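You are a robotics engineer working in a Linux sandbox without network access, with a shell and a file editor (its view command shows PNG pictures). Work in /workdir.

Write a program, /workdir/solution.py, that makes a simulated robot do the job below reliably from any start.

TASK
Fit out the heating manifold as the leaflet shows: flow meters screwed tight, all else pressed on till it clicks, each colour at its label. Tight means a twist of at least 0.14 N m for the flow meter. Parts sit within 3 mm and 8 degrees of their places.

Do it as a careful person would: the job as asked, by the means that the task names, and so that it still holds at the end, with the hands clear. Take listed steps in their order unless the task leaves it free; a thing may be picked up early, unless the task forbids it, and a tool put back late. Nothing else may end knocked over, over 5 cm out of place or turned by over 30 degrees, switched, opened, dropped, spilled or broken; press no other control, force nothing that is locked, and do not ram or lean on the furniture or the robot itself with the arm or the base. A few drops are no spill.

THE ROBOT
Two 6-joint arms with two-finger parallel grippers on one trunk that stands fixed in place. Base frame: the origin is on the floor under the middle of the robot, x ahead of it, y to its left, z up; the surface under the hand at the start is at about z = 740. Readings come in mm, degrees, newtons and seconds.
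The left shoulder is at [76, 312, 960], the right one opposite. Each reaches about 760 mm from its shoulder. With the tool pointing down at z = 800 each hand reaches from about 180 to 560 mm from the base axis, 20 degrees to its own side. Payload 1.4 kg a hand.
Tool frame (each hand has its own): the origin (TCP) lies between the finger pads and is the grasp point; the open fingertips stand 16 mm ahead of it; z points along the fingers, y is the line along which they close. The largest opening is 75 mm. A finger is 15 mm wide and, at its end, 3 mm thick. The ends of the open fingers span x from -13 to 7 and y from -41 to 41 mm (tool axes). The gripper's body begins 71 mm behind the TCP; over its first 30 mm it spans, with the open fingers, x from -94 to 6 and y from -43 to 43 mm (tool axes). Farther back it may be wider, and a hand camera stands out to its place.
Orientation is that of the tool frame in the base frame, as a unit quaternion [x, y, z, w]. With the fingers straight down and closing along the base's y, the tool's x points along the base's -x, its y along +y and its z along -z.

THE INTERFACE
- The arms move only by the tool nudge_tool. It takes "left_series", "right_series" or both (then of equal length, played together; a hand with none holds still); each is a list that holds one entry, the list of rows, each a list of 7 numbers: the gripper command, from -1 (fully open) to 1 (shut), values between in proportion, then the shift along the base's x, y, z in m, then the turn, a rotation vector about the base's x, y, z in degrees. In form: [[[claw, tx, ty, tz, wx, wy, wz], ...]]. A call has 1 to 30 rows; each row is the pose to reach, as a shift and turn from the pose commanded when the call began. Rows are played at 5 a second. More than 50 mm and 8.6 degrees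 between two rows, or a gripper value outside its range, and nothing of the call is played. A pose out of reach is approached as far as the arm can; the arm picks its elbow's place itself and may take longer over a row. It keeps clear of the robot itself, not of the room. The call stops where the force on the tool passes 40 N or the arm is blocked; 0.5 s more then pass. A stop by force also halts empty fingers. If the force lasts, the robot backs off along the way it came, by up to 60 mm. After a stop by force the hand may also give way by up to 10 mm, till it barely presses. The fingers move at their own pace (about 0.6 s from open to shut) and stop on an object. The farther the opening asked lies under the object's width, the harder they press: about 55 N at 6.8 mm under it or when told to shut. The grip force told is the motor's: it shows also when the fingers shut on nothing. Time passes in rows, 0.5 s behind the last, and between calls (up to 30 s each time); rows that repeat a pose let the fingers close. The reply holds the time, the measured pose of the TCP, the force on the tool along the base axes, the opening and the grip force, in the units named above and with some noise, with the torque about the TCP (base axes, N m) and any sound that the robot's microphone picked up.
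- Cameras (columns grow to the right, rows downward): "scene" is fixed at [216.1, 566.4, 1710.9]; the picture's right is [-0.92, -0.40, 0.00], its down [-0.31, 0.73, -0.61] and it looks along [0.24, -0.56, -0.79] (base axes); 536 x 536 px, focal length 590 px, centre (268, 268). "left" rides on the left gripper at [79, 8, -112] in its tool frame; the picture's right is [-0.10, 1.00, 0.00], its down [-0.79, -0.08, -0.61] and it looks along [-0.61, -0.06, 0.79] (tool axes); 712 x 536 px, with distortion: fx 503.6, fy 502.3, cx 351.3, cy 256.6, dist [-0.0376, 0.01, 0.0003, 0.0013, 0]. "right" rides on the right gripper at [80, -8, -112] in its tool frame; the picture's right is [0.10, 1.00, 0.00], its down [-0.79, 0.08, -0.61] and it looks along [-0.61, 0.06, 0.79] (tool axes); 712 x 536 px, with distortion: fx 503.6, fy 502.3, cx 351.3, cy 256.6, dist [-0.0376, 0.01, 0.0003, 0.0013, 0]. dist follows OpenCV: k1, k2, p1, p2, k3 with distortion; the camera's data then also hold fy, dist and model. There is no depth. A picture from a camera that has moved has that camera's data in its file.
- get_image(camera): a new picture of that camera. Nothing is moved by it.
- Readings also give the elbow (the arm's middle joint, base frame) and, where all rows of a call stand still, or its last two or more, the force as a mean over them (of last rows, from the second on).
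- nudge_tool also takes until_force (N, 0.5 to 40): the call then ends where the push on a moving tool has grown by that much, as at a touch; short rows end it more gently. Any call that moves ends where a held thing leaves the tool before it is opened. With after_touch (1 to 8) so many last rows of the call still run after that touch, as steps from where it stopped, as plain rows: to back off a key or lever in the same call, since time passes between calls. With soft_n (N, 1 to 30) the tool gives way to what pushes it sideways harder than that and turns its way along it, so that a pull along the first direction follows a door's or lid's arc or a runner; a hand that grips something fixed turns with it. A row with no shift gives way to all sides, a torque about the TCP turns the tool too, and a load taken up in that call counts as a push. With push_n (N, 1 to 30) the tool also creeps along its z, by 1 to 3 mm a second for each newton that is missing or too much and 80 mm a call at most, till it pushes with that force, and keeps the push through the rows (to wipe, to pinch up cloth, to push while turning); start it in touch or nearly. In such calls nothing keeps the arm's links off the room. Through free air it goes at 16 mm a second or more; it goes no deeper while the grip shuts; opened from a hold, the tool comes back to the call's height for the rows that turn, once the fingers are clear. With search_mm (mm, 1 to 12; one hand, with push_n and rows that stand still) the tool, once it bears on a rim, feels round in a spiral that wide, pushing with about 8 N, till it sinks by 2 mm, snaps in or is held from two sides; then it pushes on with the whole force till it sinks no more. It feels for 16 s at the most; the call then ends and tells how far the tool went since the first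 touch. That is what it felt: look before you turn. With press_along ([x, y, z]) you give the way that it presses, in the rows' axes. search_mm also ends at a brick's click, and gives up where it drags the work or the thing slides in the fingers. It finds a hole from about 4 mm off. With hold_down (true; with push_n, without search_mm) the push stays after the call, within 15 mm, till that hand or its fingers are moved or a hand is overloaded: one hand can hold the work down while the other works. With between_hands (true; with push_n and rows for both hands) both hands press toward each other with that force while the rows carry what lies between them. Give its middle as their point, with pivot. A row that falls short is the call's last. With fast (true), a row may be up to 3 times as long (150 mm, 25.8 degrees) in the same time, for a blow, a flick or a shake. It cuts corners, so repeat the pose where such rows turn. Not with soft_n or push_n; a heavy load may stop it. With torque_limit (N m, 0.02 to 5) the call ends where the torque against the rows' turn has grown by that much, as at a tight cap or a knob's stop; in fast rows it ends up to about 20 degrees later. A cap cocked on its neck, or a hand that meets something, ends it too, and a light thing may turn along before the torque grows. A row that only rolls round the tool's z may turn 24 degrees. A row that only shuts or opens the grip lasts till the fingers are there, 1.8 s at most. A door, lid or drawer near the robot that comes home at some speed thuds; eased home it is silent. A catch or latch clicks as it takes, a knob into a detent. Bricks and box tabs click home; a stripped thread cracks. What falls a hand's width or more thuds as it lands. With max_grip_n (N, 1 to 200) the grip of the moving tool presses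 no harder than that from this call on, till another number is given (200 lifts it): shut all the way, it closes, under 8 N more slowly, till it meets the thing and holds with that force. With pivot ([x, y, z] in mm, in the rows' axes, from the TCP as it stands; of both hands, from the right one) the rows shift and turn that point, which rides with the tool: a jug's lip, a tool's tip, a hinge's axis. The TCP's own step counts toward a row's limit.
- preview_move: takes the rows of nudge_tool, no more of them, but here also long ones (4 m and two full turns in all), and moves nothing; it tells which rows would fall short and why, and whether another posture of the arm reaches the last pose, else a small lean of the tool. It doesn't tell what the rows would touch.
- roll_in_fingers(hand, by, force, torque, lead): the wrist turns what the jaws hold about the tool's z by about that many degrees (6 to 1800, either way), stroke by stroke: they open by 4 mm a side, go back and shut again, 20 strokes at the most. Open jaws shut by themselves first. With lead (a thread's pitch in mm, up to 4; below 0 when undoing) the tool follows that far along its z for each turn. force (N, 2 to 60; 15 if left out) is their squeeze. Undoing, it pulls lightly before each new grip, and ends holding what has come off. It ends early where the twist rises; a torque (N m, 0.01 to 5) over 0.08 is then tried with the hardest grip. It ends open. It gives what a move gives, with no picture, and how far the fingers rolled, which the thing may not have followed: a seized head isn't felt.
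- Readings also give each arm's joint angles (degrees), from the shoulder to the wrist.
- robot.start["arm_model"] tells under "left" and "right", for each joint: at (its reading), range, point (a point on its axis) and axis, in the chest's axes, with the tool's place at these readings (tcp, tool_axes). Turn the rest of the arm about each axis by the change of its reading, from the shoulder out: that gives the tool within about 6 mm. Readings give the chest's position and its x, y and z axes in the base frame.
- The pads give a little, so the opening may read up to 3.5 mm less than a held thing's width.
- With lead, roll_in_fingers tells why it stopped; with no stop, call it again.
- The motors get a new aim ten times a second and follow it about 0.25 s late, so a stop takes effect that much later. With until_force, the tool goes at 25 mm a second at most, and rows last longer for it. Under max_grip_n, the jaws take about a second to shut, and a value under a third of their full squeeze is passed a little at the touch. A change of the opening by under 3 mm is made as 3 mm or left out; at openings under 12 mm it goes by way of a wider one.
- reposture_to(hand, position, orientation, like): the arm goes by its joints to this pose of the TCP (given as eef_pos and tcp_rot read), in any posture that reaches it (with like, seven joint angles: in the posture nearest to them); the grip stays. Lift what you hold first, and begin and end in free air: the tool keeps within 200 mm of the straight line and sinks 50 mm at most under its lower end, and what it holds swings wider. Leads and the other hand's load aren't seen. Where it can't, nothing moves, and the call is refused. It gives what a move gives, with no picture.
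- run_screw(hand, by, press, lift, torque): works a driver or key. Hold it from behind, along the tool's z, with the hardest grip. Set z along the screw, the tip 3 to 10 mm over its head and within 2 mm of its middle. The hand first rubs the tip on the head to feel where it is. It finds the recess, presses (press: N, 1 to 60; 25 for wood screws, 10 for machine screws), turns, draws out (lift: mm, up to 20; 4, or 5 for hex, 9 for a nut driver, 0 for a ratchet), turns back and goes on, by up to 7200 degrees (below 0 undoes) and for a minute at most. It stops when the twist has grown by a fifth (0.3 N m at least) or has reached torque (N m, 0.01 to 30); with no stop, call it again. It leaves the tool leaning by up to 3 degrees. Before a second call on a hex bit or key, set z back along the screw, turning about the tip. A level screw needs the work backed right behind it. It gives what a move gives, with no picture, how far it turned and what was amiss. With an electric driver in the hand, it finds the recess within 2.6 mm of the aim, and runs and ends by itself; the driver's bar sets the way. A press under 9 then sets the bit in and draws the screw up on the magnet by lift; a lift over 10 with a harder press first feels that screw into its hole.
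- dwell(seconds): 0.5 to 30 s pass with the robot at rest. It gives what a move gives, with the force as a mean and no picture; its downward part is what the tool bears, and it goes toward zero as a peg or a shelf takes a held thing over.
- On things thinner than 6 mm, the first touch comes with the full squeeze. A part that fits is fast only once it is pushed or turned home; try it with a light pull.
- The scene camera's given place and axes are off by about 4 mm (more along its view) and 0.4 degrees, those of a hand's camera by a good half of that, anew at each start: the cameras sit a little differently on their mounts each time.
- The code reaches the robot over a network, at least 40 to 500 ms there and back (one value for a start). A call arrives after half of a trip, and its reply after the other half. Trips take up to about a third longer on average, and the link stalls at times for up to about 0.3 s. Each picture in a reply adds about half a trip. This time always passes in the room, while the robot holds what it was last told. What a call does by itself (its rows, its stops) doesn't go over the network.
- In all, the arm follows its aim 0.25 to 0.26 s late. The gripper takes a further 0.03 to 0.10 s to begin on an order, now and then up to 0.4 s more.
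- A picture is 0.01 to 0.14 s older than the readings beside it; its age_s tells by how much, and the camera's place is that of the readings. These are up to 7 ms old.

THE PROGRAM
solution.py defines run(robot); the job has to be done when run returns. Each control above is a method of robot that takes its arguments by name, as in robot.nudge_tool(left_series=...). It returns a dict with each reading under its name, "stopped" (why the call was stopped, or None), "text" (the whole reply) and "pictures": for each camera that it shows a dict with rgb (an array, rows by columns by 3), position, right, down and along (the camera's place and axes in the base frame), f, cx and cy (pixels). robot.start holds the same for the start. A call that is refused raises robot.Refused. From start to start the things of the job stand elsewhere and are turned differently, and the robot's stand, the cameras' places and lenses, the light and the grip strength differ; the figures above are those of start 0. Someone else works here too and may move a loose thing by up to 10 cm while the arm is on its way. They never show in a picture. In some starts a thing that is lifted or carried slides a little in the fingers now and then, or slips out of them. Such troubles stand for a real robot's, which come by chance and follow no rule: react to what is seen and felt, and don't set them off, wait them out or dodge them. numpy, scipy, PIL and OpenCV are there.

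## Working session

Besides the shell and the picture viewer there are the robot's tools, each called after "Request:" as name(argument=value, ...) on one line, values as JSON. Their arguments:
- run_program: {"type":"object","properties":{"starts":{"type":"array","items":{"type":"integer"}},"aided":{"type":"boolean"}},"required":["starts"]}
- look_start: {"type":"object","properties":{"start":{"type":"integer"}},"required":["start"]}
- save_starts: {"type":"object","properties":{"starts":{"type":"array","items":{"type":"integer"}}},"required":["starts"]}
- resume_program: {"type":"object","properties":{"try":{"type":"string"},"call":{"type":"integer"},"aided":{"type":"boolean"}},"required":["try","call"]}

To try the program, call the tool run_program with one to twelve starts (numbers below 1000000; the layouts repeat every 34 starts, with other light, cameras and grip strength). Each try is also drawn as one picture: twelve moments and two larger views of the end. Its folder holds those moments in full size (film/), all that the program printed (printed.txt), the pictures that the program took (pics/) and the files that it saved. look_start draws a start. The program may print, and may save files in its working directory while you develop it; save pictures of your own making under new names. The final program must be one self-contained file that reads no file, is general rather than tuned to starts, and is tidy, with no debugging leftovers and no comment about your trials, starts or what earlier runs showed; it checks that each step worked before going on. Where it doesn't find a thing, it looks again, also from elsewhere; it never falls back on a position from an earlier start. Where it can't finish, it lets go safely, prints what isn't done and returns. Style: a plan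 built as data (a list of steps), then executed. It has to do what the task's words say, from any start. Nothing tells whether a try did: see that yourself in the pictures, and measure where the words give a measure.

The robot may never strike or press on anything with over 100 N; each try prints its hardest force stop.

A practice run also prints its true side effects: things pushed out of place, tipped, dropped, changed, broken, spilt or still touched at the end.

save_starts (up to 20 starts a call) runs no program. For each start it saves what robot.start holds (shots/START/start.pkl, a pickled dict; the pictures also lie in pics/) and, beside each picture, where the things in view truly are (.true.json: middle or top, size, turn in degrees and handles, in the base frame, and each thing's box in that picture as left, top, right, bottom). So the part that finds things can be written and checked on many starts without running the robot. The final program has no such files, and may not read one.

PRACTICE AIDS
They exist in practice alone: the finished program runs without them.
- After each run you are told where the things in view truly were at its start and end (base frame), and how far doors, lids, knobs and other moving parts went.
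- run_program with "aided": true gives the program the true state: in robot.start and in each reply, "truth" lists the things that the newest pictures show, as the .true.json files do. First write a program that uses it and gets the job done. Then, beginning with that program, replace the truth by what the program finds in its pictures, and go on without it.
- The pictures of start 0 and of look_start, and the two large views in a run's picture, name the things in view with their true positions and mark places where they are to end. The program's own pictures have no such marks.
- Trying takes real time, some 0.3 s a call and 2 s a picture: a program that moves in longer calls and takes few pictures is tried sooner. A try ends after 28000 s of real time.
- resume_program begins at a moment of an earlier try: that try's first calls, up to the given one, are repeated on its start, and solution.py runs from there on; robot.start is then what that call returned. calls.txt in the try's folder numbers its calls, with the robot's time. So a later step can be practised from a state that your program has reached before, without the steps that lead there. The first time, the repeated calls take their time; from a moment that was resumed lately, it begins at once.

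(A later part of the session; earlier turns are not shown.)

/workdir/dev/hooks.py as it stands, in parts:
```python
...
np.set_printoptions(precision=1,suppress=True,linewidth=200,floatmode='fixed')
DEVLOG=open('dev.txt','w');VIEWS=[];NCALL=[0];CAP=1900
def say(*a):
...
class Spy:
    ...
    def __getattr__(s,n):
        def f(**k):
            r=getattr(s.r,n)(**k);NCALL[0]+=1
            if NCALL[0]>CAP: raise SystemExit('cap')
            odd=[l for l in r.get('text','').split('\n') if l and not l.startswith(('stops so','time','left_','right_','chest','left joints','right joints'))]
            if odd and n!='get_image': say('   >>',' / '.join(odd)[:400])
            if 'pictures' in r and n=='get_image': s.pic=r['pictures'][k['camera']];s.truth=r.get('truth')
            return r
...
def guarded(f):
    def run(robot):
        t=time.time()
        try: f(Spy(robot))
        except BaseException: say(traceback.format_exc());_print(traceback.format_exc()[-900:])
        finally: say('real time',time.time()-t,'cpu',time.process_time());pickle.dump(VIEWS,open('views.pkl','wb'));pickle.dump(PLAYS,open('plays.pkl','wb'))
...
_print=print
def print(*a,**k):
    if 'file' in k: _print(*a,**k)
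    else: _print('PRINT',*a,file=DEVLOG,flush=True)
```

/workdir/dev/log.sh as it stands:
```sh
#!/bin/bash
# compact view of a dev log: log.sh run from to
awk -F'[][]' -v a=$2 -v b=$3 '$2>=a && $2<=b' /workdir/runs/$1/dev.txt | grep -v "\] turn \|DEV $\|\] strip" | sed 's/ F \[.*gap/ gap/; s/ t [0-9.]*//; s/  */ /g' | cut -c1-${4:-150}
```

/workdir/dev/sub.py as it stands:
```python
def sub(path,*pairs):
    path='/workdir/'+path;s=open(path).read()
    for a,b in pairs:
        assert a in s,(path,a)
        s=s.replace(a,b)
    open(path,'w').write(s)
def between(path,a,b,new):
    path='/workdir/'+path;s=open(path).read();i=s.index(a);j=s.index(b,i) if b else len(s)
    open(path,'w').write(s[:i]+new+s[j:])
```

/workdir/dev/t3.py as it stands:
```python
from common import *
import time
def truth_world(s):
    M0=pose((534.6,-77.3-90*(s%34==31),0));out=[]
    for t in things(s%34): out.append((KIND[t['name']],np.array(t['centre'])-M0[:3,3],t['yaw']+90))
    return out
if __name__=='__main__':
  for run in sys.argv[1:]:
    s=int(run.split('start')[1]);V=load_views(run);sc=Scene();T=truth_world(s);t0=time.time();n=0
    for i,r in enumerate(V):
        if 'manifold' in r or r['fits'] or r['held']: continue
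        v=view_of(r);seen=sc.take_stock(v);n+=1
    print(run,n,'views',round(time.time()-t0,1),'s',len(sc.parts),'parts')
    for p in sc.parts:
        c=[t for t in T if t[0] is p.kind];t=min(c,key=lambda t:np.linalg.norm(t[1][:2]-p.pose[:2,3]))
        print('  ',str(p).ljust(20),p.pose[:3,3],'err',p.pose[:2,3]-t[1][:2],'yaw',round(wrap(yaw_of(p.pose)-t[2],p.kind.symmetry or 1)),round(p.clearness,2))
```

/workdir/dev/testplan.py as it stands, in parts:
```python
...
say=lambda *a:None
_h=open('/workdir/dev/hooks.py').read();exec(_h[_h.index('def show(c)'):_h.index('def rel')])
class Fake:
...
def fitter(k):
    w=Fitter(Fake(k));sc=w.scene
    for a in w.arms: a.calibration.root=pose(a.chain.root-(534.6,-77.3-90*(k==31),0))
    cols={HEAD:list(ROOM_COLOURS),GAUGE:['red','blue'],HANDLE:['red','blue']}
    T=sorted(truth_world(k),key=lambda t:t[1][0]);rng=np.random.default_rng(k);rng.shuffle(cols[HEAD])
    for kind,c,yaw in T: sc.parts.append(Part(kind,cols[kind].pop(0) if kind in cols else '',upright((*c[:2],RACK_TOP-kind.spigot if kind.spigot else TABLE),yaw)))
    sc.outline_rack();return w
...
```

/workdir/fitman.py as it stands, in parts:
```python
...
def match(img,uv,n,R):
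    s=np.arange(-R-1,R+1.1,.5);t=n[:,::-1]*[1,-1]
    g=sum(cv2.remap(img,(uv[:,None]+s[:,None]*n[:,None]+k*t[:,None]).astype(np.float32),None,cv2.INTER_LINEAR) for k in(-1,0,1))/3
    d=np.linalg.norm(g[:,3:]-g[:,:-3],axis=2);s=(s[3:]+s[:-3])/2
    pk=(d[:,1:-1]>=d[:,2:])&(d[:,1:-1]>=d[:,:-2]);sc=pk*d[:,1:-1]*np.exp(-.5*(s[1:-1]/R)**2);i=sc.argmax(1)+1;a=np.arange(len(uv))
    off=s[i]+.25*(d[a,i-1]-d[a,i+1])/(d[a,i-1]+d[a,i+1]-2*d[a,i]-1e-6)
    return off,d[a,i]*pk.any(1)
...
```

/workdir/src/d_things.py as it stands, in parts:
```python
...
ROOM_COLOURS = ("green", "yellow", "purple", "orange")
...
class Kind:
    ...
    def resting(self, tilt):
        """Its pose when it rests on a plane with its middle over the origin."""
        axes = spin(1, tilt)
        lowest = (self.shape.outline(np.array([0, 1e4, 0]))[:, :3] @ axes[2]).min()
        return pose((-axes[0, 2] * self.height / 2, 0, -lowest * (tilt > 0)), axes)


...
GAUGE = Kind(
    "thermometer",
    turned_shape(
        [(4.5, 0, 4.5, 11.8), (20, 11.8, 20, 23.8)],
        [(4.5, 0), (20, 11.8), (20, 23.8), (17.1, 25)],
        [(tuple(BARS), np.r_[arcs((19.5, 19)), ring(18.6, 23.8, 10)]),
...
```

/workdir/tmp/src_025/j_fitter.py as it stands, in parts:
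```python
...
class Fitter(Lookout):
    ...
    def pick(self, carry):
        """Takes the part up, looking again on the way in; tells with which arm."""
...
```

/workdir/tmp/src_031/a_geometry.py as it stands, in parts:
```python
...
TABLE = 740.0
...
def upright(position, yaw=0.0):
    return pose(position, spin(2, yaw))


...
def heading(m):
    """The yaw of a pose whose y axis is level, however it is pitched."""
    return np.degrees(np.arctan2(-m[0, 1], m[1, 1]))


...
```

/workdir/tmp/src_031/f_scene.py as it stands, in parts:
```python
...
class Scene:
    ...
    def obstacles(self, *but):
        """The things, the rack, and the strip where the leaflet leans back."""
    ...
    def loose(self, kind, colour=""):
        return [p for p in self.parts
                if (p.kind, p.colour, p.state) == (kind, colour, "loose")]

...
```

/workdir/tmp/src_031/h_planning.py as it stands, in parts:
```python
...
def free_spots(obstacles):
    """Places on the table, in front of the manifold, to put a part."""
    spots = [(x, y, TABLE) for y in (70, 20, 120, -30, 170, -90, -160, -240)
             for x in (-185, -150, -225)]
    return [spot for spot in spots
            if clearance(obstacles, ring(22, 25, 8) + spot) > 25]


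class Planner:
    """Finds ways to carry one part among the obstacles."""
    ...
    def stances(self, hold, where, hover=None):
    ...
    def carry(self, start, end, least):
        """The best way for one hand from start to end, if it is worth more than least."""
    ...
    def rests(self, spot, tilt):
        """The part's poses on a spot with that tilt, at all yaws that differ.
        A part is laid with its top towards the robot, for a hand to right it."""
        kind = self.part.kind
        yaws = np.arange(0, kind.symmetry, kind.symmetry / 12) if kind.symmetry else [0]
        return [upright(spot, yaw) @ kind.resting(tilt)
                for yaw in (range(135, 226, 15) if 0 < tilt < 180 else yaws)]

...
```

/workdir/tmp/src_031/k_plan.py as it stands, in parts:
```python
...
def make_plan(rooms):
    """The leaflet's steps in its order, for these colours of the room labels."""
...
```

```bash
cd /workdir/dev; cat > story.py <<'EOF'
import sys,re
run=sys.argv[1];a,b=(map(int,sys.argv[2:4]) if len(sys.argv)>2 else (0,9999));out=[]
for l in open(f'/workdir/runs/{run}/dev.txt'):
    m=re.match(r'\[(\d+)\] (.*)',l)
    if not m or not a<=int(m[1])<=b: continue
    t=re.sub(r' +',' ',re.sub(r'\.0\b','',m[2])).replace('[ ','[')
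    t=re.sub(r'(press on|screw in) the .*? at (circuit \d|the \w+ bar) ?','',t).replace('thermometer','ga').replace('wing handle','ha').replace('valve head','he')
    if t.startswith('CARRY'): out.append(f'\n[{m[1]}] '+re.sub(r'(\d)\.\d(?=[ \]])',r'\1',t[6:]))
    elif t.startswith('shut'): out.append(' gap'+re.search(r'gap (\S+)',t)[1])
    elif t.startswith('TROUBLE'): out.append(' !'+t[8:].replace('the part has to be taken in another way','another way').replace('the fingers do not get hold of the part','miss').replace('the part is not where it was','not there')[:75])
    elif t.startswith('DONE'): out.append(' DONE')
    elif t.startswith('pick') and 'None None' in t: out.append(' blind')
print(run,''.join(out))
EOF
python story.py 032_start192; python story.py 032_start141
```

```text
032_start192 
[76] blue ga [-63 385 747] t0 l g40/20 lean 34 -18>-22 w -13 to [50 142] t0 gap39 !DROPPED f blue ga [-187 399 796] !dropped
[107] blue ga [-241 375 764] t180 l g40/15 lean -178 -0>-45 w -2 to [-185 70] t180 blind gap0 !miss
[128] blue ga [-238 432 764] t180 l g40/15 lean -178 15>-45 w -2 to [-185 70] t180 gap38.1
[148] blue ga [-187 70 765] t180 l g40/15 lean -178 -45>-45 w -2 to [-185 70] t180 gap38.1
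[167] blue ga [-186 71 765] t180 l g40/15 lean -178 -45>-45 w -2 to [-185 70] t180 gap38.1
[185] blue ga [-185 72 765] t180 l g40/15 lean -178 -45>-45 w -2 to [-185 70] t180 gap38.1
[204] blue ga [-186 72 765] t180 l g40/15 lean -178 -45>-45 w -2 to [-185 70] t180 gap38.1
[223] blue ga [-187 73 765] t180 l g40/15 lean -178 -45>-45 w -2 to [-185 70] t180 gap38.1
[244] blue ga [-186 72 765] t180 l g40/15 lean -178 -45>-45 w -2 to [-185 70] t180 gap38.1
[262] blue ga [-186 71 765] t180 l g40/15 lean -178 -45>-45 w -2 to [-185 70] t180 gap38.1 !no hand can bring the part to its place
[281] blue ga [-186 73 765] t180 r g40/15 lean -178 45>52 w -2 to [-225 70] t180 gap39
[302] blue ga [-225 69 765] t180 r g40/15 lean -178 52>52 w -2 to [-225 70] t180 gap39
[321] blue ga [-225 68 765] t180 r g40/15 lean -178 52>52 w -2 to [-225 70] t180 gap39
[342] blue ga [-227 69 765] t180 r g40/15 lean -178 52>52 w -2 to [-225 70] t180 gap39
[360] blue ga [-227 69 765] t180 r g40/15 lean -178 52>52 w -2 to [-225 70] t180 gap39
[379] blue ga [-227 69 765] t180 r g40/15 lean -178 52>52 w -2 to [-225 70] t180 gap39
[398] blue ga [-227 69 765] t180 r g40/15 lean -178 52>52 w -2 to [-225 70] t180 gap39
[418] blue ga [-224 69 765] t180 r g40/15 lean -178 52>52 w -2 to [-225 70] t180 gap39 !no hand can bring the part to its place
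[437] blue ga [-225 68 765] t180 l g40/15 lean -178 -52>-52 w -2 to [-225 70] t180 gap39
[459] blue ga [-227 71 765] t180 l g40/15 lean -178 -52>-52 w -2 to [-225 70] t180 gap39
[478] blue ga [-224 70 765] t180 l g40/15 lean -178 -52>-52 w -2 to [-225 70] t180 gap39
[498] blue ga [-224 73 765] t180 l g40/15 lean -178 -52>-52 w -2 to [-225 70] t180 gap39
[517] blue ga [-224 73 765] t180 l g40/15 lean -178 -52>-52 w -2 to [-225 70] t180 gap39
[536] blue ga [-225 72 765] t180 l g40/15 lean -178 -52>-52 w -2 to [-225 70] t180 gap39
[555] blue ga [-225 72 765] t180 l g40/15 lean -178 -52>-52 w -2 to [-225 70] t180 gap39
[575] blue ga [-225 72 765] t180 l g40/15 lean -178 -52>-52 w -2 to [-225 70] t180 gap39 !no hand can bring the part to its place
[594] blue ga [-224 71 765] t180 r g40/15 lean -178 30>45 w -3 to [-185 70] t180 gap39
[615] blue ga [-187 70 765] t180 r g40/15 lean -178 45>45 w -2 to [-185 70] t180 gap39
[634] blue ga [-187 69 765] t180 r g40/15 lean -178 45>45 w -2 to [-185 70] t180 gap39
[655] blue ga [-187 69 765] t180 r g40/15 lean -178 45>45 w -2 to [-185 70] t180 gap39
[675] blue ga [-187 68 765] t180 r g40/15 lean -178 45>45 w -2 to [-185 70] t180 gap39
[694] blue ga [-185 68 765] t180 r g40/15 lean -178 45>45 w -2 to [-185 70] t180 gap39
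[713] blue ga [-185 68 765] t180 r g40/15 lean -178 45>45 w -2 to [-185 70] t180 gap39
[732] blue ga [-185 68 765] t180 r g40/15 lean -178 45>45 w -2 to [-185 70] t180 gap39 !no hand can bring the part to its place
[751] blue ga [-184 69 765] t180 l g40/15 lean -176 -67>-45 w -3 to [-150 70] t180 gap38.4
[771] blue ga [-151 70 765] t180 l g40/15 lean -176 -45>-45 w -3 to [-150 70] t180 gap38.4
[790] blue ga [-151 71 765] t180 l g40/15 lean -176 -45>-45 w -3 to [-150 70] t180 gap38.4
[809] blue ga [-152 71 765] t180 l g40/15 lean -176 -45>-45 w -3 to [-150 70] t180 gap38.4
[828] blue ga [-149 71 765] t180 l g40/15 lean -176 -45>-45 w -3 to [-150 70] t180 gap38.4
[846] blue ga [-152 72 765] t180 l g40/15 lean -176 -45>-45 w -3 to [-150 70] t180 gap38.1
[864] blue ga [-150 72 765] t180 l g40/15 lean -176 -45>-45 w -3 to [-150 70] t180 gap38.1
[882] blue ga [-151 71 765] t180 l g40/15 lean -176 -45>-45 w -3 to [-150 70] t180 gap38.1 !no hand can bring the part to its place
[902] blue ga [-151 73 765] t180 r g40/15 lean -178 67>60 w -4 to [-150 70] t180 gap39
[923] blue ga [-152 71 765] t180 r g40/15 lean -178 67>60 w -4 to [-150 70] t180 gap39
[941] blue ga [-153 71 765] t180 r g40/15 lean -178 60>60 w -3 to [-150 70] t180 gap39
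[959] blue ga [-153 69 765] t180 r g40/15 lean -178 60>60 w -3 to [-150 70] t180 gap39
[978] blue ga [-153 71 765] t180 r g40/15 lean -178 60>60 w -3 to [-150 70] t180 gap39
[997] blue ga [-153 71 765] t180 r g40/15 lean -178 60>60 w -3 to [-150 70] t180 gap38.7
[1016] blue ga [-153 69 765] t180 r g40/15 lean -178 60>60 w -3 to [-150 70] t180 gap38.7
[1035] blue ga [-152 71 765] t180 r g40/15 lean -178 67>60 w -4 to [-150 70] t180 gap38.1 !no hand can bring the part to its place !gave up trying to 
[1055] blue ha [112 -398 740] t0 r g55/17 lean 34 -32>90 w -18 to [-225 70] t0 gap54.6
[1079] blue ha [-228 72 740] t0 l g55/17 lean 30 -90>-0 w -18 to [50 202] t0 gap54.9 !DROPPED f blue ha [-183 310 814] !dropped
[1108] blue ha [-194 282 750] t90 l g55/19 lean 50 -73>-75 w -16 to [-225 20] t0 gap54.6
[1132] blue ha [-226 21 740] t0 l g55/17 lean 30 -75>-0 w -17 to [50 202] t0 gap54.9 !DROPPED m blue ha [-111 204 811] !dropped
[1156] blue ha [-107 199 748] t90 l g55/9 lean 122 17>-135 w -27 to [-176 178] t90 gap53.7
[1178] blue ha [-175 177 747] t90 l g55/19 lean 56 -135>-30 steep w -21 to [-150 170] t0
032_start141 
[76] blue ga [-36 407 747] t0 l g40/20 lean 38 -6>-22 w -12 to [50 142] t0 gap39 !DROPPED r blue ga [-258 32 790] !dropped
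[107] blue ga [-269 50 744] t37 l g40/20 lean 26 -46>-45 w -4 to [-185 70] t0 gap38.4
[130] blue ga [-187 71 740] t0 l g40/20 lean 38 -8>-38 w -11 to [50 142] t0 !the left arm was stopped: out of reach
[133] blue ga [-187 71 740] t0 l g40/20 lean 38 15>-15 w -12 to [50 142] t0 !the left arm was stopped: out of reach
[136] blue ga [-187 71 740] t0 l g40/20 lean 38 -30>-60 w -15 to [50 142] t0 !another way
[139] blue ga [-186 71 741] t0 l g40/20 lean 38 -49>-15 w -10 to [50 142] t0 gap38.4 !DROPPED f blue ga [-156 282 798] !dropped
[171] blue ga [-173 263 760] t90 r g40/20 lean -42 41>127 w -15 to [-150 70] t0 blind !not there
[189] blue ga [-173 264 760] t90 r g40/20 lean -42 41>127 w -15 to [-150 70] t0 blind blind gap38
[215] blue ga [-151 67 740] t0 r g40/20 lean 10 98>-22 w -10 to [-150 70] t0 !another way
[218] blue ga [-150 68 742] t0 l g40/20 lean 10 5>-105 w -11 to [-150 70] t0 gap38.9
[241] blue ga [-150 74 740] t0 l g40/20 lean 38 -8>-38 w -11 to [50 142] t0 gap38 DONE
[263] blue ha [-39 -296 740] t0 r g14/11 lean 10 -79>45 w -22 to [-225 120] t0 blind !not there
[277] blue ha [-55 -368 741] t0 r g14/11 lean 10 -83>45 w -22 to [-225 120] t0 gap14.2
[297] blue ha [-227 120 740] t0 l g55/17 lean 34 -45>-0 w -22 to [50 202] t0 gap54.7 !DROPPED f blue ha [-183 251 793] !dropped
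[325] blue ha [-129 265 751] t90 l g55/19 lean -38 12>-135 w -18 to [-150 70] t0 !another way
[328] blue ha [-127 261 747] t90 l g55/19 lean -82 11>45 w -17 to [-141 78] t90 gap54.9
[347] blue ha [-142 82 747] t90 l g55/19 lean 54 -135>-45 w -17 to [-185 70] t0 gap54.5
[370] blue ha [-182 68 740] t0 l g55/17 lean 34 -45>-0 w -22 to [50 202] t0 gap54.5 !DROPPED m blue ha [-124 154 812] !dropped
[394] None
[397] LUMP lump [-126 152 740] t0 l g61/10 lean 10 -0>-45 w -3 to [-185 70] t0 gap17.6
[417] blue ha [-177 77 747] t90 r g55/19 lean -82 45>45 w -17 to [-141 78] t90 gap54.6
[438] blue ha [-142 80 747] t90 l g55/19 lean 54 -135>-45 w -17 to [-185 70] t0 gap54.5
[460] blue ha [-184 70 740] t0 l g55/17 lean 34 -45>-0 w -22 to [50 202] t0 gap54.7 DONE
[488] red ga [-96 389 747] t0 l g40/20 lean 14 -6>-22 w -8 to [-50 142] t0 gap38.9 !DROPPED r red ga [-263 258 793] !dropped
[513] red ga [-263 214 740] t0 l g40/20 lean 14 -68>-0 w -6 to [-50 142] t0 gap39 !DROPPED m red ga [-119 -89 803] !dropped
[540] red ga [-105 -28 743] t37 l g40/20 lean 10 -61>-45 w -7 to [-185 70] t0 gap38.9
[564] red ga [-185 71 740] t0 l g40/20 lean 14 -0>-30 w -5 to [-50 142] t0 !another way
[567] red ga [-185 72 740] t0 r g40/20 lean 10 -17>97 w -6 to [-225 70] t0 gap38.6
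[589] red ga [-225 69 740] t0 l g40/20 lean 14 -112>-22 w -6 to [-50 142] t0 gap38.9 DONE
[615] red ha [-126 -430 739] t0 r g14/11 lean 42 -57>90 w -19 to [-50 202] t0 gap14 !DROPPED f red ha [-103 -267 813] !dropped
[644] red ha [-130 -277 740] t0 r g55/17 lean 46 -51>45 w -21 to [-185 70] t0 gap54.3
[666] red ha [-181 73 740] t0 l g14/11 lean 10 -45>-90 w -5 to [-50 202] t0 gap14 !DROPPED m red ha [-100 20 815] !dropped
[692] red ha [-92 -35 739] t0 r g55/17 lean 34 2>45 w -17 to [-185 70] t0 gap54.9
[713] red ha [-186 70 740] t0 l g14/11 lean 10 -45>-90 w -5 to [-50 202] t0 gap14 DONE
[741] yellow he [-234 -240 737] t0 r g42/42 lean 38 -67>23 w -12 to [50 27] t0 gap40 !DROPPED r yellow he [-268 163 808] !dropped
[774] yellow he [-188 157 793] t180 r g42/26 lean -122 53>-45 w -18 to [-206 51] t90 gap40.3
[800] yellow he [-205 52 761] t90 l g42/42 lean -54 -45>68 w -18 to [-225 70] t0 gap41
[822] yellow he [-227 70 740] t0 r g42/38 lean 38 60>23 w -10 to [50 27] t0 gap41 !DROPPED r yellow he [-244 -17 803] !dropped
[847] yellow he [-209 65 763] t90 l g42/38 lean 90 -19>-135 w -14 to [-131 88] t90 gap41.1
[868] yellow he [-131 92 761] t90 r g42/42 lean -34 45>-22 w -14 to [-225 70] t0 gap41
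[892] yellow he [-226 70 740] t0 r g42/38 lean 38 60>23 w -10 to [50 27] t0 gap40.4 DONE
[918] air vent [24 424 746] t0 l g32/33 lean 14 7>-45 w -6 to [-185 70] t0 gap30.7
[941] air vent [-185 70 740] t0 r g32/33 lean 26 45>7 w -6 to [50 -137] t0 gap30.8 !DROPPED f air vent [41 -243 812] !dropped
[1023] air vent [84 441 746] t0 l g32/33 lean 30 7>-45 w -7 to [-185 70] t0 gap30.6
[1090] air vent [-184 70 740] t0 r g32/33 lean 26 45>7 w -6 to [50 -137] t0 gap30.9 !DROPPED r air vent [-278 41 810] !dropped
[1172] air vent [-290 46 760] t90 r g32/39 lean 52 -55>45 w -15 to [-185 70] t0 gap30.8
[1269] air vent [-186 70 740] t0 r g32/33 lean 26 45>7 w -6 to [50 -137] t0 gap30.9 DONE
```

```bash
cd /workdir/dev; python story.py 032_start145; python story.py 032_start147
```

```text
032_start145 
[76] blue ga [27 422 746] t0 l g40/20 lean 34 -31>-22 w -14 to [50 142] t0 gap39 !DROPPED m blue ga [-111 99 814] !dropped
[107] blue ga [-116 161 765] t180 l g40/15 lean 178 -135>-45 w -6 to [-185 70] t180 gap38
[127] blue ga [-184 69 765] t180 r g40/15 lean -178 45>45 w -2 to [-185 70] t180 gap38.2
[148] blue ga [-186 67 765] t180 r g40/15 lean -178 45>45 w -2 to [-185 70] t180 gap38
[166] blue ga [-185 69 765] t180 r g40/15 lean -178 45>45 w -2 to [-185 70] t180 gap38
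[184] blue ga [-185 68 765] t180 r g40/15 lean -178 45>45 w -2 to [-185 70] t180 gap38
[203] blue ga [-184 68 765] t180 r g40/15 lean -178 45>45 w -2 to [-185 70] t180 gap38
[222] blue ga [-184 70 765] t180 r g40/15 lean -178 45>45 w -2 to [-185 70] t180 gap38.2
[242] blue ga [-185 69 765] t180 r g40/15 lean -178 45>45 w -2 to [-185 70] t180 gap38 !no hand can bring the part to its place
[260] blue ga [-186 67 765] t180 l g40/15 lean -178 -45>-45 w -2 to [-185 70] t180 gap38.5
[283] blue ga [-187 70 765] t180 l g40/15 lean -178 -45>-45 w -2 to [-185 70] t180 gap39
[301] blue ga [-186 70 765] t180 l g40/15 lean -178 -45>-45 w -2 to [-185 70] t180 gap38.5
[319] blue ga [-187 70 765] t180 l g40/15 lean -178 -45>-45 w -2 to [-185 70] t180 gap39
[338] blue ga [-186 71 765] t180 l g40/15 lean -178 -45>-45 w -2 to [-185 70] t180 gap38.5
[357] blue ga [-185 71 765] t180 l g40/15 lean -178 -45>-45 w -2 to [-185 70] t180 gap39
[376] blue ga [-186 73 765] t180 l g40/15 lean -178 -45>-45 w -2 to [-185 70] t180 gap38.2
[394] blue ga [-185 72 765] t180 l g40/15 lean -178 -45>-45 w -2 to [-185 70] t180 gap39 !no hand can bring the part to its place
[412] blue ga [-186 72 765] t180 l g40/15 lean -178 -68>-52 w -3 to [-225 70] t180 gap39
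[431] blue ga [-225 71 765] t180 l g40/15 lean -178 -52>-52 w -2 to [-225 70] t180 gap38.5
[449] blue ga [-226 72 765] t180 l g40/15 lean -178 -52>-52 w -2 to [-225 70] t180 gap38.5
[468] blue ga [-227 70 765] t180 l g40/15 lean -178 -52>-52 w -2 to [-225 70] t180 gap39
[486] blue ga [-227 70 765] t180 l g40/15 lean -178 -52>-52 w -2 to [-225 70] t180 gap38.5
[505] blue ga [-227 71 765] t180 l g40/15 lean -178 -52>-52 w -2 to [-225 70] t180 gap39
[523] blue ga [-227 70 765] t180 l g40/15 lean -178 -52>-52 w -2 to [-225 70] t180 gap38.8
[542] blue ga [-227 71 765] t180 l g40/15 lean -178 -52>-52 w -2 to [-225 70] t180 gap39 !no hand can bring the part to its place
[562] blue ga [-226 70 765] t180 r g40/15 lean -178 53>53 w -2 to [-225 70] t180 gap38.5
[583] blue ga [-227 71 765] t180 r g40/15 lean -178 53>53 w -2 to [-225 70] t180 gap38.5
[602] blue ga [-226 68 765] t180 r g40/15 lean -178 53>53 w -2 to [-225 70] t180 gap38.5
[621] blue ga [-226 69 765] t180 r g40/15 lean -178 53>53 w -2 to [-225 70] t180 gap38.5
[641] blue ga [-225 68 765] t180 r g40/15 lean -178 53>53 w -2 to [-225 70] t180 gap38.5
[660] blue ga [-226 68 765] t180 r g40/15 lean -178 53>53 w -2 to [-225 70] t180 gap38.5
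[678] blue ga [-225 69 765] t180 r g40/15 lean -178 53>53 w -2 to [-225 70] t180 gap38.5
[698] blue ga [-226 68 765] t180 r g40/15 lean -178 53>53 w -2 to [-225 70] t180 gap38.8 !no hand can bring the part to its place
[717] blue ga [-225 68 765] t180 l g40/15 lean -176 -30>-45 w -3 to [-150 70] t180 gap39
[740] blue ga [-152 70 765] t180 l g40/15 lean -176 -45>-45 w -3 to [-150 70] t180 gap39
[758] blue ga [-151 70 765] t180 l g40/15 lean -176 -45>-45 w -3 to [-150 70] t180 gap38.5
[777] blue ga [-152 69 765] t180 l g40/15 lean -176 -45>-45 w -3 to [-150 70] t180 gap39
[796] blue ga [-152 69 765] t180 l g40/15 lean -176 -45>-45 w -3 to [-150 70] t180 gap38.2
[814] blue ga [-153 71 765] t180 l g40/15 lean -176 -45>-45 w -3 to [-150 70] t180 gap39
[833] blue ga [-152 71 765] t180 l g40/15 lean -176 -45>-45 w -3 to [-150 70] t180 gap38.2
[852] blue ga [-152 71 765] t180 l g40/15 lean -176 -45>-45 w -3 to [-150 70] t180 gap38.2 !no hand can bring the part to its place
[870] blue ga [-151 72 765] t180 r g40/15 lean -178 67>60 w -4 to [-150 70] t180 gap38.8
[891] blue ga [-150 70 765] t180 r g40/15 lean -178 67>60 w -4 to [-150 70] t180 gap37.8
[910] blue ga [-152 69 765] t180 r g40/15 lean -178 67>60 w -4 to [-150 70] t180 gap38.2
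[929] blue ga [-150 70 765] t180 r g40/15 lean -178 67>60 w -4 to [-150 70] t180 gap38.5
[947] blue ga [-152 69 765] t180 r g40/15 lean -178 67>60 w -4 to [-150 70] t180 gap38
[965] blue ga [-152 70 765] t180 r g40/15 lean -178 67>60 w -4 to [-150 70] t180 gap38
[984] blue ga [-151 69 765] t180 r g40/15 lean -178 67>60 w -4 to [-150 70] t180 gap38.8
[1002] blue ga [-152 69 765] t180 r g40/15 lean -178 67>60 w -4 to [-150 70] t180 gap38.5 !no hand can bring the part to its place
[1021] blue ga [-150 71 765] t180 r g40/15 lean -172 38>38 w -4 to [-150 70] t180 gap38
[1040] blue ga [-152 71 765] t180 l g40/15 lean -178 -68>-30 w -4 to [-225 70] t180 gap38.5
[1064] blue ga [-225 72 765] t180 r g40/15 lean -178 30>30 w -4 to [-225 70] t180 gap38
[1084] blue ga [-227 69 765] t180 r g40/15 lean -178 30>30 w -4 to [-225 70] t180 gap38.2
[1102] blue ga [-226 69 765] t180 r g40/15 lean -178 30>30 w -4 to [-225 70] t180 gap38
[1121] blue ga [-226 68 765] t180 r g40/15 lean -178 30>30 w -4 to [-225 70] t180 gap38
[1140] blue ga [-226 68 765] t180 r g40/15 lean -178 30>30 w -4 to [-225 70] t180 gap38
[1159] blue ga [-226 68 765] t180 r g40/15 lean -178 30>30 w -4 to [-225 70] t180 gap38 !no hand can bring the part to its place !gave up trying to 
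[1179] blue ha [119 -407 740] t0 r g55/17 lean 38 -35>45 w -20 to [-150 120] t0 gap54.8
[1200] blue ha [-152 121 740] t0 l g55/17 lean 30 45>-0 w -20 to [50 202] t0 gap54.5 !DROPPED f blue ha [-122 336 792] !dropped
[1226] blue ha [-122 356 750] t90 l g55/9 lean 100 43>-150 w -18 to [-139 26] t90 gap53.8
[1248] blue ha [-139 23 747] t90 l g55/19 lean 56 -150>-45 steep w -18 to [-150 70] t0 gap54.5
[1269] blue ha [-150 68 740] t0 l g55/17 lean 30 -45>-0 w -16 to [50 202] t0 gap55 !DROPPED m blue ha [-124 -54 814] !dropped
[1297] blue ha [-103 -39 748] t90 l g55/19 lean 54 -160>-45 w -21 to [-150 70] t0
032_start147 
[76] blue ga [-100 379 747] t0 l g40/20 lean 30 -0>-22 w -11 to [50 142] t0 gap38.9 !DROPPED r blue ga [-258 229 803] !dropped !no such part is to be found !no such part is to be found !no such part is to be found !no such part is to be found !no such part is to be found !no such part is to be found !no such part is to be found !gave up trying to 
[445] blue ha [105 -357 740] t0 r g55/17 lean 34 8>75 w -18 to [-225 70] t0 gap55
[468] blue ha [-224 68 740] t0 l g55/17 lean 26 -105>-0 w -17 to [50 202] t0 gap54.4 !DROPPED f blue ha [-165 422 809] !dropped
[496] blue ha [-167 436 739] t0 l g55/17 lean 26 101>-0 w -19 to [50 202] t0 gap55 !DROPPED m blue ha [-121 129 810] !dropped
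[525] blue ha [-155 178 740] t0 l g55/17 lean 26 -42>-0 w -16 to [50 202] t0 gap55 DONE
[552] red ga [-158 357 747] t0 l g40/20 lean 10 -0>-22 w -5 to [-50 142] t0 gap39 !DROPPED r red ga [-250 7 813] !dropped
[579] red ga [-256 -47 741] t0 l g40/20 lean 10 -61>15 w -5 to [-50 142] t0 gap38.3 !DROPPED m red ga [-111 117 796] !dropped
[608] red ga [-141 107 765] t180 r g40/15 lean -178 83>45 w -4 to [-185 70] t180 gap38.9
[629] red ga [-187 70 765] t180 r g40/15 lean -178 45>45 w -2 to [-185 70] t180 gap38.9
[647] red ga [-186 70 765] t180 r g40/15 lean -178 45>45 w -2 to [-185 70] t180 gap38.9
[665] red ga [-187 69 765] t180 r g40/15 lean -178 45>45 w -2 to [-185 70] t180 gap38.9
[684] red ga [-187 68 765] t180 r g40/15 lean -178 45>45 w -2 to [-185 70] t180 gap38.9
[703] red ga [-186 69 765] t180 r g40/15 lean -178 45>45 w -2 to [-185 70] t180 gap38.9
[722] red ga [-186 69 765] t180 r g40/15 lean -178 45>45 w -2 to [-185 70] t180 gap38.9
[741] red ga [-185 69 765] t180 r g40/15 lean -178 45>45 w -2 to [-185 70] t180 gap38.9 !no hand can bring the part to its place
[759] red ga [-186 69 765] t180 l g40/15 lean -178 -45>-53 w -2 to [-225 70] t180 gap38.6
[780] red ga [-227 71 765] t180 l g40/15 lean -178 -53>-53 w -2 to [-225 70] t180 gap38.6
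[800] red ga [-225 71 765] t180 l g40/15 lean -178 -53>-53 w -2 to [-225 70] t180 gap38.6
[819] red ga [-227 70 765] t180 l g40/15 lean -178 -53>-53 w -2 to [-225 70] t180 gap38.6
[839] red ga [-227 70 765] t180 l g40/15 lean -178 -53>-53 w -2 to [-225 70] t180 gap38.5
[857] red ga [-227 70 765] t180 l g40/15 lean -178 -53>-53 w -2 to [-225 70] t180 gap38.4
[876] red ga [-228 71 765] t180 l g40/15 lean -178 -53>-53 w -2 to [-225 70] t180 gap38.4
[895] red ga [-226 71 765] t180 l g40/15 lean -178 -53>-53 w -2 to [-225 70] t180 gap38.4 !no hand can bring the part to its place
[914] red ga [-227 69 765] t180 r g40/15 lean -178 53>53 w -2 to [-225 70] t180 gap38.6
[935] red ga [-227 68 765] t180 r g40/15 lean -178 53>53 w -2 to [-225 70] t180 gap38.6
[955] red ga [-227 69 765] t180 r g40/15 lean -178 53>53 w -2 to [-225 70] t180 gap38.4
[975] red ga [-225 70 765] t180 r g40/15 lean -178 53>53 w -2 to [-225 70] t180 gap38.3
[993] red ga [-225 69 765] t180 r g40/15 lean -178 53>53 w -2 to [-225 70] t180 gap38.3
[1012] red ga [-226 68 765] t180 r g40/15 lean -178 53>53 w -2 to [-225 70] t180 gap38.3
[1031] red ga [-226 69 765] t180 r g40/15 lean -178 53>53 w -2 to [-225 70] t180 gap38.3
[1051] red ga [-226 69 765] t180 r g40/15 lean -178 53>53 w -2 to [-225 70] t180 gap38.3 !no hand can bring the part to its place
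[1070] red ga [-225 68 765] t180 l g40/15 lean -178 -30>-45 w -3 to [-185 70] t180 gap38.2
[1090] red ga [-187 71 765] t180 l g40/15 lean -178 -45>-45 w -2 to [-185 70] t180 gap38.2
[1108] red ga [-187 72 765] t180 l g40/15 lean -178 -45>-45 w -2 to [-185 70] t180 gap38.2
[1128] red ga [-186 70 765] t180 l g40/15 lean -178 -45>-45 w -2 to [-185 70] t180 gap38.2
[1146] red ga [-186 71 765] t180 l g40/15 lean -178 -45>-45 w -2 to [-185 70] t180 gap38.2
[1165] red ga [-186 73 765] t180 l g40/15 lean -178 -45>-45 w -2 to [-185 70] t180 gap38.2
[1183] red ga [-186 72 765] t180 l g40/15 lean -178 -45>-45 w -2 to [-185 70] t180 gap38
[1201] red ga [-186 71 765] t180 l g40/15 lean -178 -45>-45 w -2 to [-185 70] t180 gap38 !no hand can bring the part to its place
[1220] red ga [-184 71 765] t180 l g40/15 lean -176 -68>-45 w -3 to [-150 70] t180 gap38.3
[1239] red ga [-153 70 765] t180 l g40/15 lean -176 -45>-45 w -3 to [-150 70] t180 gap38.2
[1260] red ga [-153 71 765] t180 l g40/15 lean -176 -45>-45 w -3 to [-150 70] t180 gap38.2
[1279] red ga [-152 71 765] t180 l g40/15 lean -176 -45>-45 w -3 to [-150 70] t180 gap38.2
[1298] red ga [-152 72 765] t180 l g40/15 lean -176 -45>-45 w -3 to [-150 70] t180
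```

```bash
cd /workdir/dev; python - <<'EOF'
from sub import *
sub('dev/hooks.py',("if NCALL[0]>CAP: raise","if NCALL[0]>CAP or time.time()-T0>TCAP: raise"),("CAP=1900","CAP=1900;T0=time.time();TCAP=4500"),("_print(traceback.format_exc()[-900:])","_print(traceback.format_exc()[-300:])"))
EOF
cat > t42.py <<'EOF'
from testplan import *
w=fitter(22);sc=w.scene;P=make_plan(ROOM_COLOURS)
for e in P[:12]:
    L=sc.loose(e.kind,e.colour)
    if L: L[0].pose,L[0].state=e.seat,'fast'
p=sc.loose(GAUGE,'blue')[0];p.pose=upright((-185,70,TABLE))@GAUGE.resting(180)
pl=Planner(w.arms,p,sc.obstacles(p));t=time.time()
for spot in free_spots(pl.obstacles)[:3]:
  for where in pl.rests(spot,90):
    c=pl.carry(p.pose,where,-np.inf);s=[pl.carry(where,e,-np.inf) for e in pl.rests(spot,0)];s=max(filter(None,s),key=lambda c:c.worth,default=None)
    print(spot[:2],round(heading(where)),c and (c.pick.hold.grip.height,c.pick.hold.lean,round(c.pick.worth),round(c.place.worth)),s and (s.pick.hold.grip.height,s.pick.hold.lean,round(s.pick.worth),round(s.place.worth)),f'{time.time()-t:.0f}s',flush=True)
EOF
OMP_NUM_THREADS=1 timeout 500 python t42.py; ./log.sh 032_start141 128 139 260; grep -n "force" ../runs/032_start141/dev.txt | cut -c1-250
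```

```text
(-185, 70) 135 None (20, -40, -6, -10) 15s
(-185, 70) 150 None (20, -40, -10, -10) 17s
(-185, 70) 165 None (15, -40, -13, -13) 18s
(-185, 70) 180 None None 19s
(-185, 70) -165 None (15, -40, -14, -13) 19s
(-185, 70) -150 None (15, -36, -12, -8) 22s
(-185, 70) -135 None (20, -36, -8, -7) 28s
(-150, 70) 135 None (20, -34, -7, -8) 43s
(-150, 70) 150 None (20, -34, -8, -8) 44s
(-150, 70) 165 None (20, -42, -7, -9) 45s
(-150, 70) 180 None (20, -40, -8, -8) 45s
(-150, 70) -165 None (20, -38, -8, -8) 47s
(-150, 70) -150 None (20, -38, -7, -8) 49s
(-150, 70) -135 None (20, -38, -7, -8) 52s
(-225, 70) 135 None None 58s
(-225, 70) 150 None None 59s
(-225, 70) 165 None None 59s
(-225, 70) 180 None None 59s
(-225, 70) -165 None None 60s
(-225, 70) -150 None None 61s
(-225, 70) -135 None None 62s
[130] CARRY press on the blue thermometer at the return bar blue thermometer [-187.0 71.0 740.0] t0 l g40/20 lean 38 -8>-38 w -11.6 to [ 50.0 142.5] t0
[132] >> left hand out of reach, approached as far as the arm can: row 12 (row 12: the arm would meet the robot's body; short by 4.0 mm and 0.0 degrees)
[133] TROUBLE press on the blue thermometer at the return bar the left arm was stopped: out of reach
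[133] CARRY press on the blue thermometer at the return bar blue thermometer [-187.0 71.0 740.0] t0 l g40/20 lean 38 15>-15 w -12.3 to [ 50.0 142.5] t0
[135] >> left hand out of reach, approached as far as the arm can: row 8 (row 8: the arm would meet the robot's body; short by 3.0 mm and 0.0 degrees)
[136] TROUBLE press on the blue thermometer at the return bar the left arm was stopped: out of reach
[136] CARRY press on the blue thermometer at the return bar blue thermometer [-187.0 71.0 740.0] t0 l g40/20 lean 38 -30>-60 w -15.1 to [ 50.0 142.5] t0
[139] pick 33 blue thermometer [ 0.4 -0.4 0.8 0.0 0.0 -64.0] 1.0 
[139] TROUBLE press on the blue thermometer at the return bar the part has to be taken in another way
[139] CARRY press on the blue thermometer at the return bar blue thermometer [-186.0 71.0 741.0] t0 l g40/20 lean 38 -49>-15 w -10.0 to [ 50.0 142.5] t0
229:[611]    >> heard: snap / stopped in row 8 (left hand): the force on the tool passed its limit at 40 N (the readings are from after the stop); the commanded pose is now the measured one
230:[612] pushed 25 [ 0.7 -0.3 -0.2  0.4 -0.3  0.3] F [ 0.8 -1.0  0.8] T [-1  0 -2] gap 38.9 grip 58.9 t 1601.3 stopped in row 8 (left hand): the force on the tool passed its limit at 40 N (the readings are from after the stop); the commanded pose is
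```

```bash
cd /workdir/dev; cat > t43.py <<'EOF'
from testplan import *
w=fitter(22);sc=w.scene;P=make_plan(ROOM_COLOURS)
for e in P[:12]:
    L=sc.loose(e.kind,e.colour)
    if L: L[0].pose,L[0].state=e.seat,'fast'
p=sc.loose(GAUGE,'blue')[0];p.pose=upright((-185,70,TABLE))@GAUGE.resting(180)
pl=Planner(w.arms,p,sc.obstacles(p));spot=(-185,70,TABLE)
def best(h,where,hover): 
    S=pl.stances(h,where,hover);return max((s.worth for s in S),default=-99)
for h in pl.holds:
    if h.grip.height==15 and 110<=abs(h.lean)<=160 and h.lean%4==0:
        print(h.arm.side[0],h.lean,f'{best(h,p.pose,None):5.0f} |',*[f'{best(h,upright(spot,y)@GAUGE.resting(90),0):5.0f}' for y in range(0,360,30)])
EOF
OMP_NUM_THREADS=1 timeout 500 python t43.py
```

```text
l -160    -4 |   -99   -99   -99   -99   -99   -99   -99   -99   -99   -99   -99   -99
l -156    -4 |   -99   -99   -99   -99   -99   -99   -99   -99  -inf   -99   -99   -99
l -152    -5 |   -99   -99   -99   -99   -99   -99   -99   -99  -inf   -99   -99   -99
l -148    -5 |   -99   -99   -99   -99   -99   -99   -99   -99  -inf   -99   -99   -99
l -144    -6 |   -99   -99   -99   -99   -99   -99   -99   -99  -inf   -99   -99   -99
l -140    -6 |   -99   -99   -99   -99   -99   -99   -99   -99  -inf   -99   -99   -99
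l -136    -7 |   -99   -99   -99   -99   -99   -99   -99   -99  -inf   -99   -99   -99
l -132    -7 |   -99   -99   -99   -99   -99   -99   -99  -inf  -inf   -99   -99   -99
l -128    -8 |   -99   -99  -inf   -99   -99   -99   -99  -inf  -inf   -99   -99   -99
l -124  -inf |   -99   -99  -inf   -99   -99   -99   -99  -inf   -17   -99   -99   -99
l -120  -inf |   -99   -99    -8   -99   -99   -99   -99  -inf    -9   -99   -99   -99
l -116  -inf |   -99   -99    -7   -99   -99   -99   -99  -inf    -8   -99   -99   -99
l -112   -99 |   -99   -11    -7   -99   -99   -99  -inf  -inf    -8   -99   -99   -99
l 112   -99 |    -6    -7   -11   -99   -99   -99   -99    -9    -7    -6    -4    -4
l 116  -inf |    -6    -7   -12   -99   -99   -99   -99   -11    -7    -6    -5    -5
l 120  -inf |    -7    -8   -99   -99   -99   -99   -99   -12    -8    -7    -5    -5
l 124  -inf |    -7    -8   -99   -99   -99   -99   -99  -inf    -8    -7    -6    -6
l 128  -inf |    -8    -9   -99   -99   -99   -99   -99   -99    -9    -8    -6    -6
l 132  -inf |    -8    -9   -99   -99   -99   -99   -99   -99    -9    -8    -7    -7
l 136  -inf |  -inf   -10   -99   -99   -99   -99   -99   -99   -10    -9    -7    -7
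l 140  -inf |  -inf  -inf   -99   -99   -99   -99   -99   -99   -12    -9    -8  -inf
l 144   -11 |   -99  -inf   -99   -99   -99   -99   -99   -99  -inf   -10    -8  -inf
l 148    -8 |   -99   -99   -99   -99   -99   -99   -99   -99  -inf  -inf  -inf   -99
l 152    -7 |   -99   -99   -99   -99   -99   -99   -99   -99  -inf  -inf  -inf   -99
l 156    -7 |   -99   -99   -99   -99   -99   -99   -99   -99  -inf  -inf  -inf   -99
l 160    -6 |   -99   -99   -99   -99   -99   -99   -99   -99   -99   -99   -99   -99
r -160    -4 |   -99   -99   -99   -99   -99   -99   -99   -99   -99   -99   -99   -99
r -156    -4 |   -99   -99   -99   -99  -inf   -99   -99   -99   -99   -99   -99   -99
r -152    -5 |   -99   -99   -99   -99  -inf   -99   -99   -99   -99   -99   -99   -99
r -148    -5 |   -99   -99   -99   -99  -inf   -99   -99   -99   -99   -99   -99   -99
r -144    -6 |   -99   -99   -99   -99  -inf   -99   -99   -99   -99   -99   -99   -99
r -140    -6 |   -99   -99   -99   -99  -inf   -99   -99   -99   -99   -99   -99   -99
r -136    -7 |   -99   -99   -99   -99  -inf  -inf   -99   -99   -99   -99  -inf   -99
r -132    -7 |   -99   -99   -99   -99  -inf  -inf   -99   -99   -99   -99  -inf   -99
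r -128    -8 |   -99   -99   -99   -99  -inf  -inf   -99   -99   -99   -99  -inf   -99
r -124  -inf |   -99   -99   -99   -99  -inf  -inf   -99   -99   -99   -99    -8   -99
r -120  -inf |   -99   -99   -99   -99  -inf  -inf   -99   -99   -99   -99    -8   -99
r -116  -inf |   -99   -99   -99   -99   -18  -inf   -99   -99   -99   -99    -7   -99
r -112   -99 |   -99   -99   -99   -99   -14  -inf  -inf   -99   -99  -inf    -7   -11
r 112   -99 |    -6    -4    -4    -6    -7   -20   -99   -99   -99   -99   -10    -7
r 116  -inf |    -6    -5    -5    -6    -7  -inf   -99   -99   -99   -99   -12    -7
r 120  -inf |    -7    -5    -5    -7    -8  -inf   -99   -99   -99   -99  -inf    -8
r 124  -inf |    -7    -6    -6    -7    -8   -99   -99   -99   -99   -99   -99    -8
r 128  -inf |    -8    -6    -6    -8    -9   -99   -99   -99   -99   -99   -99    -9
r 132  -inf |    -8    -7    -7    -8   -17   -99   -99   -99   -99   -99   -99    -9
r 136  -inf |  -inf    -7    -7    -9   -18   -99   -99   -99   -99   -99   -99   -10
r 140  -inf |  -inf  -inf    -8    -9   -18   -99   -99   -99   -99   -99   -99  -inf
r 144    -8 |   -99  -inf    -8   -10  -inf   -99   -99   -99   -99   -99   -99  -inf
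r 148    -8 |   -99   -99  -inf  -inf  -inf   -99   -99   -99   -99   -99   -99   -99
r 152    -7 |   -99   -99  -inf  -inf  -inf   -99   -99   -99   -99   -99   -99   -99
r 156    -7 |   -99   -99  -inf  -inf  -inf   -99   -99   -99   -99   -99   -99   -99
r 160    -6 |   -99   -99   -99   -99   -99   -99   -99   -99   -99   -99   -99   -99
```

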